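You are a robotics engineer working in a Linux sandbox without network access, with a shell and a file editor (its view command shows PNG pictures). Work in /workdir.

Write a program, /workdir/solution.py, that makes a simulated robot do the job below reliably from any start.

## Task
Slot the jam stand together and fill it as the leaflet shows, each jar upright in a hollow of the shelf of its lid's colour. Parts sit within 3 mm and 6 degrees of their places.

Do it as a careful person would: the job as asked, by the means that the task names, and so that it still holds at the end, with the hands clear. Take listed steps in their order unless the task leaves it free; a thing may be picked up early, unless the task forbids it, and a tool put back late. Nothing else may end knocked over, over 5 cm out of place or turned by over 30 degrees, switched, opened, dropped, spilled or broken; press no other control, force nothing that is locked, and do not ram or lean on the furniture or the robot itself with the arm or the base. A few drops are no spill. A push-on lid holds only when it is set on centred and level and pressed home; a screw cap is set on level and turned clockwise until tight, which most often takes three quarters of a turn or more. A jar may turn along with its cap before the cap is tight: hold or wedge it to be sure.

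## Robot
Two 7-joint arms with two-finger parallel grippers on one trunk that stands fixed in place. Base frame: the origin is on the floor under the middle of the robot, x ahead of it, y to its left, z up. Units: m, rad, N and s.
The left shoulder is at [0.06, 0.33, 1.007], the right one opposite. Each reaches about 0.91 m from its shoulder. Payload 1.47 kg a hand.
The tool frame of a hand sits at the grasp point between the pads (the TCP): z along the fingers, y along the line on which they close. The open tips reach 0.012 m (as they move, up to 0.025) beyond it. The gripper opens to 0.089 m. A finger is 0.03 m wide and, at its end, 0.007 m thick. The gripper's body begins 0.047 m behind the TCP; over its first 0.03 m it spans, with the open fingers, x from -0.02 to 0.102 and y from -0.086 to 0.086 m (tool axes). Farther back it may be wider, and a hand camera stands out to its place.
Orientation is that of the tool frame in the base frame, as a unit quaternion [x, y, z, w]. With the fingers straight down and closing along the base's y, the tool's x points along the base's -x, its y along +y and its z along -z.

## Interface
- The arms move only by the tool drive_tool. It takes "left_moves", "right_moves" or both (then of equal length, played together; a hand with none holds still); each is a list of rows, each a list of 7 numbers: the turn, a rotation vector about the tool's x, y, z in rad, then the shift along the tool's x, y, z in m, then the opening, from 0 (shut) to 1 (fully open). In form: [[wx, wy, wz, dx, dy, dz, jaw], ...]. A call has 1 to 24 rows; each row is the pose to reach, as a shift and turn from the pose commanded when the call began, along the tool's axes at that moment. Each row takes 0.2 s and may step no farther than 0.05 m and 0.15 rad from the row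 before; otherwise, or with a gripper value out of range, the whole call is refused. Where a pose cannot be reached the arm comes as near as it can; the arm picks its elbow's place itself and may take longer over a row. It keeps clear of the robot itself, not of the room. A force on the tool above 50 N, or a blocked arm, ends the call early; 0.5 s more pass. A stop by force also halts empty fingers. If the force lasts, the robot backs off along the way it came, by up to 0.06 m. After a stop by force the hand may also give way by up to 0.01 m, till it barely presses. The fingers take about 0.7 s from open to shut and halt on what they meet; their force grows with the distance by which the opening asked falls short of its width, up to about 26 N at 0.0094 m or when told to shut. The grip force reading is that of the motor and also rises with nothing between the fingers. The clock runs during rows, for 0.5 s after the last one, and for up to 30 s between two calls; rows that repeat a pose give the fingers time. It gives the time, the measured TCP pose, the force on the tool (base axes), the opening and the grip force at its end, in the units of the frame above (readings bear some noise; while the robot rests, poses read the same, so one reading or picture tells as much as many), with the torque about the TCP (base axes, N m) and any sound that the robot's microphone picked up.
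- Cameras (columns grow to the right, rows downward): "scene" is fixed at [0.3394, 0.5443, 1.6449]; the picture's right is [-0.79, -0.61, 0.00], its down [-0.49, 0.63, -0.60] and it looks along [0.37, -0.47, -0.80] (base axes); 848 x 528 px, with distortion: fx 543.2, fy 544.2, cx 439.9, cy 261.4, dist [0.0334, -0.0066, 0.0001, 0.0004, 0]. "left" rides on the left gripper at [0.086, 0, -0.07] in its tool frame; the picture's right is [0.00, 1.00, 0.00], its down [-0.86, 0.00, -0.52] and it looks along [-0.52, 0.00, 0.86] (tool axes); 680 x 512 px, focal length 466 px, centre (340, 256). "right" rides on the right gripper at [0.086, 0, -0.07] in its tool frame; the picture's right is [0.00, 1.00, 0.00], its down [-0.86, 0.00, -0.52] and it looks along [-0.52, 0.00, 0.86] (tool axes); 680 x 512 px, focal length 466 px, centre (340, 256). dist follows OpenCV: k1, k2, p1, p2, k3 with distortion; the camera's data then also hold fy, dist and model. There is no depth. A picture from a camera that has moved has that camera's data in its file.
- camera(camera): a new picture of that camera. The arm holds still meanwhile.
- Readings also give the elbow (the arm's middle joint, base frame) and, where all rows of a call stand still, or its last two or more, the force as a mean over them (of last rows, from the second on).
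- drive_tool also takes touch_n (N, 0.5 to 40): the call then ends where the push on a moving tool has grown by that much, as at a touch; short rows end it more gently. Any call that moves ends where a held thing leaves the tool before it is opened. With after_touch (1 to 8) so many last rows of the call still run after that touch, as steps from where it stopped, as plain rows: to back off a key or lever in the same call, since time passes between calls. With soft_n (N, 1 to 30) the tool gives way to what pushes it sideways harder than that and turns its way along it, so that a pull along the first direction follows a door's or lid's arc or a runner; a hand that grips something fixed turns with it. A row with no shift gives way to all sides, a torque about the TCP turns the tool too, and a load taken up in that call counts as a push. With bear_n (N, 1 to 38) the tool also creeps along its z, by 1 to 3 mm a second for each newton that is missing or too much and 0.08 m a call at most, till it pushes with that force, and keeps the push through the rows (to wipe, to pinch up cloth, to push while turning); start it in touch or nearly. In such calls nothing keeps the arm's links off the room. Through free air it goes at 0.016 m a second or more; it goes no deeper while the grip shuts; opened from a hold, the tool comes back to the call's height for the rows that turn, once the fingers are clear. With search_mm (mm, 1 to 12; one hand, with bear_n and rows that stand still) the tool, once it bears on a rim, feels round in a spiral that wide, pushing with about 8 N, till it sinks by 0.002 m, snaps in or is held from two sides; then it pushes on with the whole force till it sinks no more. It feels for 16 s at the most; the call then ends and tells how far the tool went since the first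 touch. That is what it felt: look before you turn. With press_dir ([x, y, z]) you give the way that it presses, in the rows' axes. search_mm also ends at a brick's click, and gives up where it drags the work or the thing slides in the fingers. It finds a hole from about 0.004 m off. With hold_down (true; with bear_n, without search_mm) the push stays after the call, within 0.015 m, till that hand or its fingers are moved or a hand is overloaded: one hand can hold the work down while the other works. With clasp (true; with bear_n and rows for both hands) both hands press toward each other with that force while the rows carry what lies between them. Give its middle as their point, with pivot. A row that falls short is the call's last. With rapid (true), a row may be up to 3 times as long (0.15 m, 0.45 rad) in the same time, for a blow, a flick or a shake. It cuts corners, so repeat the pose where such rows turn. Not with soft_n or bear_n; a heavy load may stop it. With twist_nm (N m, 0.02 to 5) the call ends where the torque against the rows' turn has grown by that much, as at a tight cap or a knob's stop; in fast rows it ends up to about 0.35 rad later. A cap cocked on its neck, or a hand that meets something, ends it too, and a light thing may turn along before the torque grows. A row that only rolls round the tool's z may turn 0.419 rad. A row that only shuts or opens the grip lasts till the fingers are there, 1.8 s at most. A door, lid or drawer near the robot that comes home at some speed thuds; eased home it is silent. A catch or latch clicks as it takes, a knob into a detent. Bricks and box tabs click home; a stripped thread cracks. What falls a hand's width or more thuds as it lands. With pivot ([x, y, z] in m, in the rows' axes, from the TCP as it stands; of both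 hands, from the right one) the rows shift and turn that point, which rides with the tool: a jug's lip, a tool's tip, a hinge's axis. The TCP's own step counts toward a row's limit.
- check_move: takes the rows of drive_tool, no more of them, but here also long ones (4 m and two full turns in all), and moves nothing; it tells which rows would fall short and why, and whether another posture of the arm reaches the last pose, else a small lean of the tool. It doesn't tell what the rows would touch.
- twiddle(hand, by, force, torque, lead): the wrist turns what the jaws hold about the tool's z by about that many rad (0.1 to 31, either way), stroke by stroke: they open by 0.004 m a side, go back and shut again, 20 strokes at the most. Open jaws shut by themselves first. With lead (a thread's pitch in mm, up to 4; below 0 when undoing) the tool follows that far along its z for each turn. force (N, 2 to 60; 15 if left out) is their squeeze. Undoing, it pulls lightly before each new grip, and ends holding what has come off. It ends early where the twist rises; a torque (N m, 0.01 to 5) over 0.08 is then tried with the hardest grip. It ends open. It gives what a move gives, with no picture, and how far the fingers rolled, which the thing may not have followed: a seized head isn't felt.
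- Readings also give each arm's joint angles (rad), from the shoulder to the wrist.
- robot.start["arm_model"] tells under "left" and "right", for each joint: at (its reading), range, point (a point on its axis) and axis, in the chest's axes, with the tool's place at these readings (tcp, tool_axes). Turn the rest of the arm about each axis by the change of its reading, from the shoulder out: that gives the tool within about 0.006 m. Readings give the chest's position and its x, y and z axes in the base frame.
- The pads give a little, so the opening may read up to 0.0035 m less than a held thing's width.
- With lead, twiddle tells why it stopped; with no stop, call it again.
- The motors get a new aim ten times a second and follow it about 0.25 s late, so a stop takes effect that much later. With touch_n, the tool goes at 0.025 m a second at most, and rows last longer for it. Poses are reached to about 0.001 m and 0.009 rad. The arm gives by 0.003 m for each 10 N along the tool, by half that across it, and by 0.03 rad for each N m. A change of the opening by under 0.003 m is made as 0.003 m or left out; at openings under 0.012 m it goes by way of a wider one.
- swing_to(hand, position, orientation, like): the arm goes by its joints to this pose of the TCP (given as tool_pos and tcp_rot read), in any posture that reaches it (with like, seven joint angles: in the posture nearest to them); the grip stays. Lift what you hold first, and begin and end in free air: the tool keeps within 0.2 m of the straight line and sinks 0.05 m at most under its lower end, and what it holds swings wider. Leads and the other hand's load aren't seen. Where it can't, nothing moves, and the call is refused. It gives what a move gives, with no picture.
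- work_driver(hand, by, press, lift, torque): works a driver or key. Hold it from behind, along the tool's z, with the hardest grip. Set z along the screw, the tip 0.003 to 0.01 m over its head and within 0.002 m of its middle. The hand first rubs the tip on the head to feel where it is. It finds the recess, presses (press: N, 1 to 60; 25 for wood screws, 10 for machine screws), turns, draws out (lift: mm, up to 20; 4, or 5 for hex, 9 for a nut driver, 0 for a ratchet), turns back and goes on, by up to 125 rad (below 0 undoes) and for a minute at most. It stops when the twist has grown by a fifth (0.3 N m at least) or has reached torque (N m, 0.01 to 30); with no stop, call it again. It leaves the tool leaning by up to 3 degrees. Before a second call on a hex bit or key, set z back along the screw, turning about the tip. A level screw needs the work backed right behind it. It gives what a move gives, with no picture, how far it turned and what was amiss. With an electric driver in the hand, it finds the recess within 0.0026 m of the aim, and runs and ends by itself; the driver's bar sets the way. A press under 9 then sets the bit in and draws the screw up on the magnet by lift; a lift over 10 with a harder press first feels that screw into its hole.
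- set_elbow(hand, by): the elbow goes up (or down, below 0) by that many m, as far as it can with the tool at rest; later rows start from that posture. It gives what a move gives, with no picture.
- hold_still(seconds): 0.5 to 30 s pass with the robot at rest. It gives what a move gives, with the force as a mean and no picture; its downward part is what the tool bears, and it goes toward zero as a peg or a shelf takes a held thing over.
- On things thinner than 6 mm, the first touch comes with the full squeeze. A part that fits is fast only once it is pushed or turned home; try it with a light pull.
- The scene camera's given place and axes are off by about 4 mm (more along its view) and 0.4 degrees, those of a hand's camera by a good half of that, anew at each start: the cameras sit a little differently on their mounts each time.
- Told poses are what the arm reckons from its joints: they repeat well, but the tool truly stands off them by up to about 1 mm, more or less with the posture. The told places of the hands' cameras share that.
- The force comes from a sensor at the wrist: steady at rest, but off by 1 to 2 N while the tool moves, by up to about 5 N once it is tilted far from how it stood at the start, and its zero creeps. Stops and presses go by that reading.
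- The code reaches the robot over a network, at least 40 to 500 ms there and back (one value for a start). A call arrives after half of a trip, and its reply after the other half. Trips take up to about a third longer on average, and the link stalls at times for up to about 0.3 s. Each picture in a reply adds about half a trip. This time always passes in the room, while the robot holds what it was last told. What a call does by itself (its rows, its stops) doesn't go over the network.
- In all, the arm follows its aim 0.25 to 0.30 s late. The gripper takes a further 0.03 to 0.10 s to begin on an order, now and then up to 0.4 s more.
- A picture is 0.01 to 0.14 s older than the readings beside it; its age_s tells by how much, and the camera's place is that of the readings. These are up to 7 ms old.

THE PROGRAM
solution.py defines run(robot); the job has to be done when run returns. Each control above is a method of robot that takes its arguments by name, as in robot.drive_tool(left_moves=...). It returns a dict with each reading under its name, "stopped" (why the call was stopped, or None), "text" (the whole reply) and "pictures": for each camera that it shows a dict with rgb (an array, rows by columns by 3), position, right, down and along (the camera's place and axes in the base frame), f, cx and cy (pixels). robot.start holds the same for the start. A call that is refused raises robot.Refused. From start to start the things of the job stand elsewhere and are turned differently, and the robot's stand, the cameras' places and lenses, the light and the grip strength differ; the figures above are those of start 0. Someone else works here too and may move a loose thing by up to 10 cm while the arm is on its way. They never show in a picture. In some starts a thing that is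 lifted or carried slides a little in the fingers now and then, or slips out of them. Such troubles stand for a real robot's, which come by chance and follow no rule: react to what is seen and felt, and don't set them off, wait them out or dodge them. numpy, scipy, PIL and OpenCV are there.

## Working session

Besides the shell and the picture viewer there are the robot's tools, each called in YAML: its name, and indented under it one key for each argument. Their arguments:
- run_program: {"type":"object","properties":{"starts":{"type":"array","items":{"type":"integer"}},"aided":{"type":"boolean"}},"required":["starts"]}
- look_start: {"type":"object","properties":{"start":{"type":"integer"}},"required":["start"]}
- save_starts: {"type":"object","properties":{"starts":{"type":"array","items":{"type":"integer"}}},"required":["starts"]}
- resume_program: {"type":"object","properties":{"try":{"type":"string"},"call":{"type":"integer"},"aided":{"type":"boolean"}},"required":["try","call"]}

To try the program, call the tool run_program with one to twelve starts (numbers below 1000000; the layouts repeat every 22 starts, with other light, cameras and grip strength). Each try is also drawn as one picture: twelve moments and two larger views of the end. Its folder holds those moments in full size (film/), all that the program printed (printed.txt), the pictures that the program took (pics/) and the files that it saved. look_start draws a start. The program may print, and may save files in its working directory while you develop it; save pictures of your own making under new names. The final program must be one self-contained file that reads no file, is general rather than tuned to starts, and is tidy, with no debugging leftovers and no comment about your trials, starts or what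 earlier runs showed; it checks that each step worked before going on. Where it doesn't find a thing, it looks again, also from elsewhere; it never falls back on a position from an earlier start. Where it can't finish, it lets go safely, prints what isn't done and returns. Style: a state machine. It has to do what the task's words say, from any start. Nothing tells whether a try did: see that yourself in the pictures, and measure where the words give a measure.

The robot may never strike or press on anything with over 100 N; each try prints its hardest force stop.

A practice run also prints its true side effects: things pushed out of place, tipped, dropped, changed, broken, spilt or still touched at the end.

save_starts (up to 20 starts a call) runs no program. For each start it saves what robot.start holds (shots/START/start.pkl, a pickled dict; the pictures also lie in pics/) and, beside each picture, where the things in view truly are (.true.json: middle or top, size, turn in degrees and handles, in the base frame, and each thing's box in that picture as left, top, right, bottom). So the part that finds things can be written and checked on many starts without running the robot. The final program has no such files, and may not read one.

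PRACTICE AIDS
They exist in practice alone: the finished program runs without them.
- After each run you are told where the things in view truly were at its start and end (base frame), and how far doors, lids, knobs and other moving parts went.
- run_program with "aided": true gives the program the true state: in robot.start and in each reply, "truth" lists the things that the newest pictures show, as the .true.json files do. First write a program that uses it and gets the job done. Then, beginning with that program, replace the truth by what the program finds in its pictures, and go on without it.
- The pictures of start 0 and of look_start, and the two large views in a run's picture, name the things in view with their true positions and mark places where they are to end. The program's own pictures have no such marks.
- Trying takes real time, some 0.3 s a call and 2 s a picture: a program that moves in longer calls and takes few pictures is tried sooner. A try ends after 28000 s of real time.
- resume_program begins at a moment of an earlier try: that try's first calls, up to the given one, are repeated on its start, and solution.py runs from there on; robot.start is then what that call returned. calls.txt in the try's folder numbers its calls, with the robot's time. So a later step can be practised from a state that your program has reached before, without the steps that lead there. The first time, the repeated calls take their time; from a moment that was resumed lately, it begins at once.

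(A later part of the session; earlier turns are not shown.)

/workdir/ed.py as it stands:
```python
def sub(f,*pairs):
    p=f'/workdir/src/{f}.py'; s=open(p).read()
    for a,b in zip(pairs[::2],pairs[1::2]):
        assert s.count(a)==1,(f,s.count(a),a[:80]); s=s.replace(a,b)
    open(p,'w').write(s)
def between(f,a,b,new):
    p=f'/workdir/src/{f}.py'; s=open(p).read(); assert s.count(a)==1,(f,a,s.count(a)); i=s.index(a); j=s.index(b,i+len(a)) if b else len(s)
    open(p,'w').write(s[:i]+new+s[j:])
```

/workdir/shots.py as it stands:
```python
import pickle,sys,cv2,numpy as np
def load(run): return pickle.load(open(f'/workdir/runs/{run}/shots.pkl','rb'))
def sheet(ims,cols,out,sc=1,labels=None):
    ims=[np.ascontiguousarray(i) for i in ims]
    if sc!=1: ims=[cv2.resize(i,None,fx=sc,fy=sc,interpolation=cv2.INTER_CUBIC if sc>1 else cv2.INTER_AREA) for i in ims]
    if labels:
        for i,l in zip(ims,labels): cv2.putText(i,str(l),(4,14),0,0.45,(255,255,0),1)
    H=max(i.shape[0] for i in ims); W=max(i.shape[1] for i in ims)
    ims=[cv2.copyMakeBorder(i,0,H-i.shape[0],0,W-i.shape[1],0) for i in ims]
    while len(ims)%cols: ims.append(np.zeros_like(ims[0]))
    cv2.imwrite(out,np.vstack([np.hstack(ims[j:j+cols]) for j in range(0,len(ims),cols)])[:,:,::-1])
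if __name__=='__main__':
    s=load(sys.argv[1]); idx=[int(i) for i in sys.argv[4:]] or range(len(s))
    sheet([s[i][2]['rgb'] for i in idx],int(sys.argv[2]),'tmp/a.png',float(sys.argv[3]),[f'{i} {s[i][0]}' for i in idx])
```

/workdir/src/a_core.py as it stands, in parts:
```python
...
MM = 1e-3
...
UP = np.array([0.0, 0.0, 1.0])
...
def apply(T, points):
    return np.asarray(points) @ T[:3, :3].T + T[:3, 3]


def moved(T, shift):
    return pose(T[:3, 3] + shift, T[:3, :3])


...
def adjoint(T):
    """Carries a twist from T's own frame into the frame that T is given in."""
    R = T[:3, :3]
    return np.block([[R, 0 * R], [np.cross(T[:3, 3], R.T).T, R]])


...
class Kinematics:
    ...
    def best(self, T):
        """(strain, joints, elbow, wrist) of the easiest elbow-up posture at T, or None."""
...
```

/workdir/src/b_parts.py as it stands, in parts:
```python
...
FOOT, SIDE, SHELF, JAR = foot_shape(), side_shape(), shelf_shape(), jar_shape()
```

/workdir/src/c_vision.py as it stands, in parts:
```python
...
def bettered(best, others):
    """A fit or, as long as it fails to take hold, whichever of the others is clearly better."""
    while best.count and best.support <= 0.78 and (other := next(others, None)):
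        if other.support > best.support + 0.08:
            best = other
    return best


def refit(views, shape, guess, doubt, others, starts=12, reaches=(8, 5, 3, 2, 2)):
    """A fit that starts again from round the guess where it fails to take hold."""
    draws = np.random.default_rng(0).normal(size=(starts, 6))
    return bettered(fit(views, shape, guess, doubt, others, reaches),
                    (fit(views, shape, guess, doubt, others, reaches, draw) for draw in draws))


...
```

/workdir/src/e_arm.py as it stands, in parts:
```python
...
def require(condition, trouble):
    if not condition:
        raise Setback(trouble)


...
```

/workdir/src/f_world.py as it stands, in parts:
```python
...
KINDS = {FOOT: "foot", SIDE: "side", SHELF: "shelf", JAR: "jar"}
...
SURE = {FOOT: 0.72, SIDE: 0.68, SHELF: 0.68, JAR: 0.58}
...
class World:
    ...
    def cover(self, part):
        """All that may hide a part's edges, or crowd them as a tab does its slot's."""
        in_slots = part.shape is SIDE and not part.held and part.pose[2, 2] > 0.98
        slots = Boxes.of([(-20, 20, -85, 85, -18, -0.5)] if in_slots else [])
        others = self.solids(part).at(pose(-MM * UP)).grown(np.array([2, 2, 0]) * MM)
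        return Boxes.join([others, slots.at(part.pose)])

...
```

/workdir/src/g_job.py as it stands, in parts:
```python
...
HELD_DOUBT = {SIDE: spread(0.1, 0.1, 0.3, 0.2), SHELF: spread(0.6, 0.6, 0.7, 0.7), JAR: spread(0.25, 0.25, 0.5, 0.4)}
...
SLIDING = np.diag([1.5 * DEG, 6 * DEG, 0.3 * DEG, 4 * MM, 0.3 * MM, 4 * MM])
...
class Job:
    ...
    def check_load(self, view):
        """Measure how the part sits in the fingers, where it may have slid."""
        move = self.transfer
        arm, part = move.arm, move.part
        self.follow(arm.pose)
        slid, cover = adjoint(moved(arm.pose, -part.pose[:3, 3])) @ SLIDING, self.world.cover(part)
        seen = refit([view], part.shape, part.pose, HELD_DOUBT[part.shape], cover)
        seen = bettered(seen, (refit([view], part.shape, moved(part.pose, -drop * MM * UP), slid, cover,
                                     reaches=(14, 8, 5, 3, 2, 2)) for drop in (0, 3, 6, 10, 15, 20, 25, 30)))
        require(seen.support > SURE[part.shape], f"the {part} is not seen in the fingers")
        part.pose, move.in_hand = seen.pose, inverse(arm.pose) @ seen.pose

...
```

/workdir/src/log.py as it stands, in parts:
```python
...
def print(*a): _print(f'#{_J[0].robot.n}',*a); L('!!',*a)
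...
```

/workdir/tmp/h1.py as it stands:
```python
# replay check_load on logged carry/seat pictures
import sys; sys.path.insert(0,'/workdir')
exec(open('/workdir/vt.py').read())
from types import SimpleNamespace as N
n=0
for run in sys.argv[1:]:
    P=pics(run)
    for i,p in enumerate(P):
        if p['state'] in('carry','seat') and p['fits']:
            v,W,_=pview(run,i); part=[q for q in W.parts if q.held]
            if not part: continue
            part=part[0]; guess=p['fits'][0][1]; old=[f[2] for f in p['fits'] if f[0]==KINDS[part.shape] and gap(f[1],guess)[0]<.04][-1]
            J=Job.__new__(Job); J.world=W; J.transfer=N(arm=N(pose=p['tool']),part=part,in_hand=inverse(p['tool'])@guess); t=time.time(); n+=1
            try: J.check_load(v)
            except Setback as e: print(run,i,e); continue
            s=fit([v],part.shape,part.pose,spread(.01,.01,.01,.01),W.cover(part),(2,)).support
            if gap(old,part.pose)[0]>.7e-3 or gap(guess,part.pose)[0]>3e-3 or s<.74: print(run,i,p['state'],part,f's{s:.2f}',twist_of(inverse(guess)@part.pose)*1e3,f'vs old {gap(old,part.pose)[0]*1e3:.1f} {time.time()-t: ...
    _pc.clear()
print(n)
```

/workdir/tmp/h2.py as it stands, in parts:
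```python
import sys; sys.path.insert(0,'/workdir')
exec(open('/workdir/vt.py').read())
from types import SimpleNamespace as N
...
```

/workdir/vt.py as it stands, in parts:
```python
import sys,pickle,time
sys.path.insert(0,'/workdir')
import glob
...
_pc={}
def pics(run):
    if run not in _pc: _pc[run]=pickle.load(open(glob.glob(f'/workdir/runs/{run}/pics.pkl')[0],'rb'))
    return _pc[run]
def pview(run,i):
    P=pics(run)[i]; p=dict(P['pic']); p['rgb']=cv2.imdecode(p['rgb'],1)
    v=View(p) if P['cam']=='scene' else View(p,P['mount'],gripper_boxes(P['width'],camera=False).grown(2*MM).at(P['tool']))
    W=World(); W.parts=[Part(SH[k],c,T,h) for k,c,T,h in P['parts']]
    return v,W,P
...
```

```bash
cd /workdir && nproc && cat > tmp/h3.py <<'EOF'
# tight vs slid fits of held parts, with true errors
import sys; sys.path.insert(0,'/workdir')
exec(open('/workdir/vt.py').read())
for run in sys.argv[1:]:
    try: P=pics(run)
    except Exception: continue
    for i,p in enumerate(P):
        if p['state'] in('carry','seat') and p['fits']:
            v,W,_=pview(run,i); part=[q for q in W.parts if q.held]
            if not part: continue
            part=part[0]; guess=p['fits'][0][1]; part.pose=guess; cover=W.cover(part)
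            tight=refit([v],part.shape,guess,HELD_DOUBT[part.shape],cover)
            if tight.support>.78: continue
            slid=adjoint(moved(p['tool'],-guess[:3,3]))@SLIDING
            c=[refit([v], part.shape, moved(guess, -drop * MM * UP), slid, cover,reaches=(14, 8, 5, 3, 2, 2)) for drop in (0, 3, 6, 10, 15, 20, 25, 30)]
            b=max(c,key=lambda f:f.support)
            t=[t for t in p['truth'] or [] if KINDS[part.shape] in t['name']]
            t=min(t,key=lambda t:np.linalg.norm(t['centre']-guess[:3,3])) if t else None
            mid={SIDE:(0,0,.0465),SHELF:(0,0,-.005),JAR:(0,0,-.0235)}[part.shape]
            e=lambda T:f"{np.linalg.norm(apply(T,mid)-t['centre'])*1e3:4.1f} tilt {np.degrees(np.arccos(min(1,T[2,2]))):4.1f}" if t else ''
            print(KINDS[part.shape],f'{tight.support:.2f} n{tight.count}',e(tight.pose),f'| {b.support:.2f} n{b.count}',e(b.pose),'| true tilt',t and t.get('tilt'),run.replace('start',''),i,p['state'],flush=True)
    _pc.clear()
EOF
ls runs | grep -E "^(015|018|026|027)_" | xargs -P 8 -n 2 env OMP_NUM_THREADS=1 OPENBLAS_NUM_THREADS=1 python3 tmp/h3.py 2>&1 | sort > tmp/h3.txt; wc -l tmp/h3.txt; cat tmp/h3.txt
```

```text
2
79 tmp/h3.txt
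jar 0.27 n107 12.5 tilt  0.6 | 0.92 n116  1.7 tilt  5.3 | true tilt 5 027_38 88 carry
jar 0.30 n108  9.1 tilt  2.8 | 0.92 n116  2.8 tilt  3.6 | true tilt 4 027_31 98 carry
jar 0.33 n109 17.6 tilt  2.4 | 0.91 n121  2.3 tilt  6.3 | true tilt 6 027_49 113 carry
jar 0.34 n106  2.7 tilt  2.4 | 0.88 n108  2.2 tilt  2.2 | true tilt 2 027_49 120 carry
jar 0.35 n109 17.5 tilt  2.4 | 0.90 n121  2.3 tilt  6.3 | true tilt 6 027_49 114 carry
jar 0.37 n105  2.8 tilt  0.6 | 0.90 n107  2.3 tilt  1.1 | true tilt 1 018_13 82 carry
jar 0.40 n105  6.7 tilt  0.6 | 0.90 n110  1.6 tilt  0.4 | true tilt 0 027_38 64 carry
jar 0.51 n107  0.9 tilt  0.3 | 0.94 n108  2.1 tilt  0.3 | true tilt 0 026_33 133 carry
jar 0.52 n105  2.4 tilt  0.7 | 0.91 n106  3.0 tilt  0.7 | true tilt 0 015_9 95 carry
jar 0.57 n107  4.6 tilt  0.3 | 0.91 n105  2.7 tilt  3.8 | true tilt 4 018_21 77 carry
jar 0.59 n106  3.1 tilt  2.4 | 0.93 n105  1.9 tilt  1.4 | true tilt 1 027_49 126 carry
jar 0.59 n108  3.0 tilt  0.4 | 0.94 n108  1.6 tilt  3.7 | true tilt 4 015_11 109 carry
jar 0.64 n108  3.3 tilt  0.5 | 0.97 n108  1.7 tilt  3.8 | true tilt 4 015_11 110 seat
jar 0.67 n107  2.6 tilt  0.7 | 0.94 n107  1.7 tilt  2.2 | true tilt 2 018_17 63 seat
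jar 0.69 n107  3.7 tilt  0.5 | 0.94 n107  2.4 tilt  2.4 | true tilt 2 018_17 62 carry
jar 0.72 n109  1.8 tilt  1.3 | 0.91 n109  2.5 tilt  1.1 | true tilt 1 027_47 99 carry
jar 0.72 n109  1.9 tilt  0.1 | 0.91 n109  2.1 tilt  1.5 | true tilt 1 018_13 88 carry
jar 0.73 n96  1.0 tilt  0.4 | 0.89 n94  4.1 tilt  3.4 | true tilt 0 027_31 62 carry
jar 0.74 n103  2.7 tilt  0.7 | 0.90 n104  2.0 tilt  2.0 | true tilt 2 026_23 94 carry
jar 0.74 n97  1.9 tilt  0.1 | 0.99 n96  2.2 tilt  1.4 | true tilt 2 027_44 65 seat
jar 0.76 n105  2.7 tilt  0.9 | 0.87 n105  2.1 tilt  2.5 | true tilt 3 026_33 110 carry
jar 0.76 n114  2.1 tilt  0.2 | 0.94 n108  1.9 tilt  1.9 | true tilt 2 026_40 85 carry
jar 0.77 n106  2.2 tilt  0.6 | 0.92 n106  2.5 tilt  1.3 | true tilt 1 027_49 89 carry
jar 0.77 n108  2.1 tilt  0.5 | 0.88 n108  2.3 tilt  0.7 | true tilt 1 018_10 82 carry
jar 0.77 n108  2.3 tilt  0.7 | 0.91 n109  2.0 tilt  1.6 | true tilt 1 026_33 98 carry
jar 0.78 n106  2.4 tilt  0.7 | 0.95 n105  1.7 tilt  1.2 | true tilt 1 018_0 116 carry
jar 0.78 n106  2.8 tilt  0.3 | 0.91 n105  3.2 tilt  0.3 | true tilt 0 015_20 60 carry
shelf 0.39 n114  2.3 tilt  0.4 | 0.88 n138  2.0 tilt 11.4 | true tilt 12 015_20 28 carry
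shelf 0.40 n153  4.7 tilt  0.6 | 0.95 n167  1.2 tilt  3.9 | true tilt 4 027_47 30 carry
shelf 0.62 n149  0.4 tilt  0.4 | 0.62 n150  0.4 tilt  0.6 | true tilt 1 026_28 44 seat
shelf 0.71 n149  0.8 tilt  0.6 | 0.71 n149  0.8 tilt  0.6 | true tilt 1 026_28 46 seat
shelf 0.71 n83  1.3 tilt  1.0 | 0.94 n133  1.1 tilt  4.7 | true tilt 5 015_16 34 carry
shelf 0.75 n84  1.7 tilt  1.0 | 0.93 n130  1.6 tilt  3.9 | true tilt 4 018_21 50 carry
shelf 0.77 n147  0.4 tilt  0.4 | 0.74 n147  0.4 tilt  0.3 | true tilt 1 026_28 45 carry
shelf 0.77 n148  1.4 tilt  1.1 | 0.77 n148  1.5 tilt  1.5 | true tilt 0 026_28 43 carry
shelf 0.77 n162  0.9 tilt  0.2 | 0.77 n162  0.8 tilt  0.3 | true tilt 0 026_32 34 carry
shelf 0.77 n225  1.1 tilt  0.2 | 0.78 n225  1.1 tilt  0.3 | true tilt 0 026_34 43 carry
shelf 0.77 n87  0.9 tilt  1.1 | 0.92 n132  0.7 tilt  3.9 | true tilt 4 015_16 35 seat
side 0.46 n50 13.6 tilt  0.2 | 0.83 n46  4.0 tilt  2.5 | true tilt 0 027_47 13 carry
side 0.49 n49 20.2 tilt  0.1 | 0.92 n44  0.5 tilt  0.5 | true tilt 0 026_33 13 carry
side 0.53 n50  4.1 tilt  0.2 | 0.90 n48  1.8 tilt  0.6 | true tilt 2 027_42 13 carry
side 0.56 n50  4.6 tilt  0.2 | 0.90 n48  1.4 tilt  1.0 | true tilt 3 018_1 13 carry
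side 0.59 n46  9.7 tilt  0.2 | 0.88 n44  3.2 tilt  1.0 | true tilt 4 026_33 14 seat
side 0.63 n45  2.0 tilt  0.2 | 0.85 n47  4.9 tilt  3.1 | true tilt 0 027_47 15 seat
side 0.65 n91  2.6 tilt  0.2 | 0.94 n91  1.9 tilt  0.1 | true tilt 2 018_0 19 carry
side 0.66 n39 11.1 tilt  0.0 | 0.67 n42  7.9 tilt  5.6 | true tilt 11 027_47 23 seat
side 0.68 n37  1.5 tilt  0.3 | 0.84 n35  4.9 tilt  3.8 | true tilt 0 026_36 19 carry
side 0.69 n39  1.2 tilt  0.2 | 0.91 n37  2.6 tilt  1.8 | true tilt 0 018_13 20 seat
side 0.69 n40  0.5 tilt  0.2 | 0.80 n36  8.4 tilt  9.4 | true tilt 0 027_47 22 carry
side 0.73 n37  1.4 tilt  0.2 | 0.93 n35  2.7 tilt  1.6 | true tilt 0 026_36 20 seat
side 0.73 n50  0.5 tilt  0.1 | 0.85 n52  2.4 tilt  2.3 | true tilt 0 015_16 13 carry
side 0.74 n39  1.0 tilt  0.1 | 0.86 n39  1.8 tilt  1.6 | true tilt 0 026_30 20 seat
side 0.74 n41  0.7 tilt  0.1 | 0.83 n39  2.0 tilt  1.3 | true tilt 0 027_49 22 carry
side 0.74 n41  1.7 tilt  0.2 | 0.91 n40  2.7 tilt  1.4 | true tilt 0 015_20 23 seat
side 0.75 n211  0.6 tilt  0.3 | 0.78 n211  0.7 tilt  0.2 | true tilt 0 026_30 13 carry
side 0.75 n37  0.4 tilt  0.3 | 0.91 n37  2.0 tilt  1.4 | true tilt 0 015_11 30 seat
side 0.75 n37  0.5 tilt  0.1 | 0.94 n35  1.9 tilt  1.5 | true tilt 0 015_9 20 seat
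side 0.75 n37  0.6 tilt  0.0 | 0.95 n35  1.8 tilt  1.3 | true tilt 0 015_9 19 carry
side 0.75 n37  1.9 tilt  0.2 | 0.92 n37  2.9 tilt  1.5 | true tilt 0 026_40 21 seat
side 0.75 n38  0.9 tilt  0.1 | 0.94 n37  1.8 tilt  1.3 | true tilt 0 018_8 20 seat
side 0.75 n41  2.5 tilt  0.2 | 0.90 n40  3.1 tilt  1.3 | true tilt 0 015_20 22 carry
side 0.75 n48  3.4 tilt  0.2 | 0.90 n47  1.7 tilt  0.4 | true tilt 0 027_47 17 seat
side 0.76 n37  1.3 tilt  0.2 | 0.93 n37  2.6 tilt  1.5 | true tilt 0 026_40 20 carry
side 0.76 n39  0.8 tilt  0.2 | 0.86 n39  2.0 tilt  1.3 | true tilt 0 027_49 23 seat
side 0.76 n39  0.9 tilt  0.1 | 0.87 n39  1.9 tilt  1.4 | true tilt 0 027_30 20 seat
side 0.76 n50  0.8 tilt  0.2 | 0.91 n50  2.8 tilt  2.4 | true tilt 0 027_51 13 carry
side 0.77 n211  0.7 tilt  0.2 | 0.77 n212  0.8 tilt  0.3 | true tilt 0 027_30 13 carry
side 0.77 n37  0.5 tilt  0.3 | 0.90 n37  1.6 tilt  1.3 | true tilt 0 015_11 29 carry
side 0.77 n37  0.7 tilt  0.1 | 0.95 n37  1.8 tilt  1.4 | true tilt 0 027_31 20 seat
side 0.77 n37  1.0 tilt  0.1 | 0.95 n37  2.1 tilt  1.4 | true tilt 0 027_31 19 carry
side 0.77 n39  0.7 tilt  0.2 | 0.93 n35  1.8 tilt  1.3 | true tilt 0 027_46 21 carry
side 0.77 n47  3.7 tilt  0.3 | 0.92 n49  1.7 tilt  0.9 | true tilt 0 027_47 16 seat
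side 0.77 n69  0.9 tilt  0.1 | 0.77 n70  2.4 tilt  3.4 | true tilt 0 027_31 13 carry
side 0.77 n72  0.2 tilt  0.3 | 0.87 n68  1.7 tilt  2.1 | true tilt 0 018_0 27 seat
side 0.78 n39  0.6 tilt  0.2 | 0.92 n39  1.7 tilt  1.4 | true tilt 0 018_19 20 seat
side 0.78 n39  1.0 tilt  0.1 | 0.87 n37  2.1 tilt  1.8 | true tilt 0 027_23 20 seat
side 0.78 n45  3.7 tilt  0.2 | 0.91 n44  3.3 tilt  0.9 | true tilt 3 027_47 14 seat
side 0.78 n65  0.6 tilt  0.1 | 0.82 n65  1.7 tilt  1.2 | true tilt 0 027_44 19 carry
side 0.78 n72  0.7 tilt  0.2 | 0.86 n68  2.1 tilt  1.9 | true tilt 0 018_0 26 carry
```

```bash
cd /workdir && python3 - <<'EOF'
exec(open('/workdir/ed.py').read())
sub('c_vision','if other.support > best.support + 0.08:','if other.support > best.support + max(0.08, 10 / best.count):')
sub('g_job','require(seen.support > SURE[part.shape], f"the {part} is not seen in the fingers")\n        part.pose, move.in_hand','require(seen.support > 0.55, f"the {part} is not seen in the fingers")\n        part.pose, move.in_hand')
EOF
ls runs | grep -E "^(015|018|026|027)_" | xargs -P 2 -n 4 env OMP_NUM_THREADS=1 OPENBLAS_NUM_THREADS=1 python3 tmp/h1.py 2>&1 | grep -v jar | grep start | sort | cut -c1-170
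```

```text
015_start16 13 carry side s0.73 [ 0.23  0.59 -0.67  0.21 -0.06 -0.  ] vs old 0.0 1.1s
015_start20 28 carry purple shelf s0.88 [-197.22   -0.46    4.99   -0.19   -1.66   -2.53] vs old 0.0 0.2s
018_start1 13 carry side s0.88 [14.09 -0.64 -1.82  0.03 -0.22 -3.78] vs old 0.1 0.2s
018_start13 20 seat side s0.67 [-0.77 -0.38  0.42 -0.13  0.24 -0.04] vs old 0.0 1.5s
018_start17 25 carry purple shelf s0.87 [ 0.55 34.33 -0.33  0.39  0.17 -4.99] vs old 0.0 0.2s
026_start28 44 seat red shelf s0.62 [-1.21 -7.32 -3.9  -0.16  0.79 -0.31] vs old 0.0 2.8s
026_start28 46 seat red shelf s0.71 [ 4.15 -6.21 -0.9  -0.01  0.12  0.05] vs old 0.0 2.7s
026_start30 20 seat side s0.74 [-0.51 -0.92  0.84 -0.04  0.24 -0.04] vs old 0.0 1.2s
026_start33 13 carry side s0.84 [-16.02   3.32  -4.76   0.06  -0.71 -17.4 ] vs old 13.4 0.5s
026_start33 14 seat side s0.88 [16.6   2.26  2.69 -0.07  3.16 -5.66] vs old 0.2 0.1s
026_start33 33 carry purple shelf s0.85 [-1.99 36.65  1.34 -0.05 -0.2  -4.94] vs old 0.0 0.0s
026_start36 19 carry side s0.66 [ 1.51 -0.69  0.76 -0.08 -0.18  0.2 ] vs old 0.0 1.4s
026_start36 20 seat side s0.73 [-0.88 -0.34  0.68  0.09  0.51  0.09] vs old 0.0 1.1s
027_start23 19 carry side s0.72 [-1.12  1.29 -0.61  0.28  0.24 -0.14] vs old 0.0 1.2s
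027_start31 34 carry orange shelf s0.89 [-38.7   31.07   0.76  -2.12  -0.46  -3.8 ] vs old 0.0 0.1s
027_start47 13 carry side s0.81 [-46.78  -2.91  -6.17   0.44  -3.56  -9.92] vs old 0.3 0.3s
027_start47 15 seat side s0.63 [-0.19 -0.18  0.03  0.02  0.06  0.01] vs old 4.8 0.9s
027_start47 17 seat side s0.73 [ 0.09  0.22 -0.21  0.14  0.02  0.03] vs old 0.0 0.8s
027_start47 22 carry side s0.69 [ 0.27  0.87 -1.3   0.31 -0.03  0.09] vs old 19.1 1.6s
027_start47 23 seat side s0.66 [-0.51 -1.17  0.8  -0.26  0.1  -0.08] vs old 17.3 1.8s
027_start47 30 carry purple shelf s0.95 [ 1.35 71.54  2.62  0.11 -0.1  -6.58] vs old 0.0 0.2s
027_start49 22 carry side s0.74 [ 1.01  1.   -0.5   0.22 -0.25  0.12] vs old 0.0 1.2s
027_start49 23 seat side s0.71 [-0.4  -0.19  0.38 -0.11 -0.02 -0.2 ] vs old 0.0 1.1s
```

```bash
cd /workdir && cat build.sh && ./build.sh dev && cp -r src old/src_028
```

```text
#!/bin/sh
# build.sh [dev [STOP_AFTER [DROPS e.g. 1,2]]]
cd /workdir; cat src/[a-z]_*.py > solution.py
if [ "$1" = dev ]; then cat src/log.py >> solution.py; echo "STOP_AFTER=${2:-0}; DROPS=[${3}]" >> solution.py; fi
python3 -m py_compile solution.py && wc -l solution.py
2077 solution.py
```

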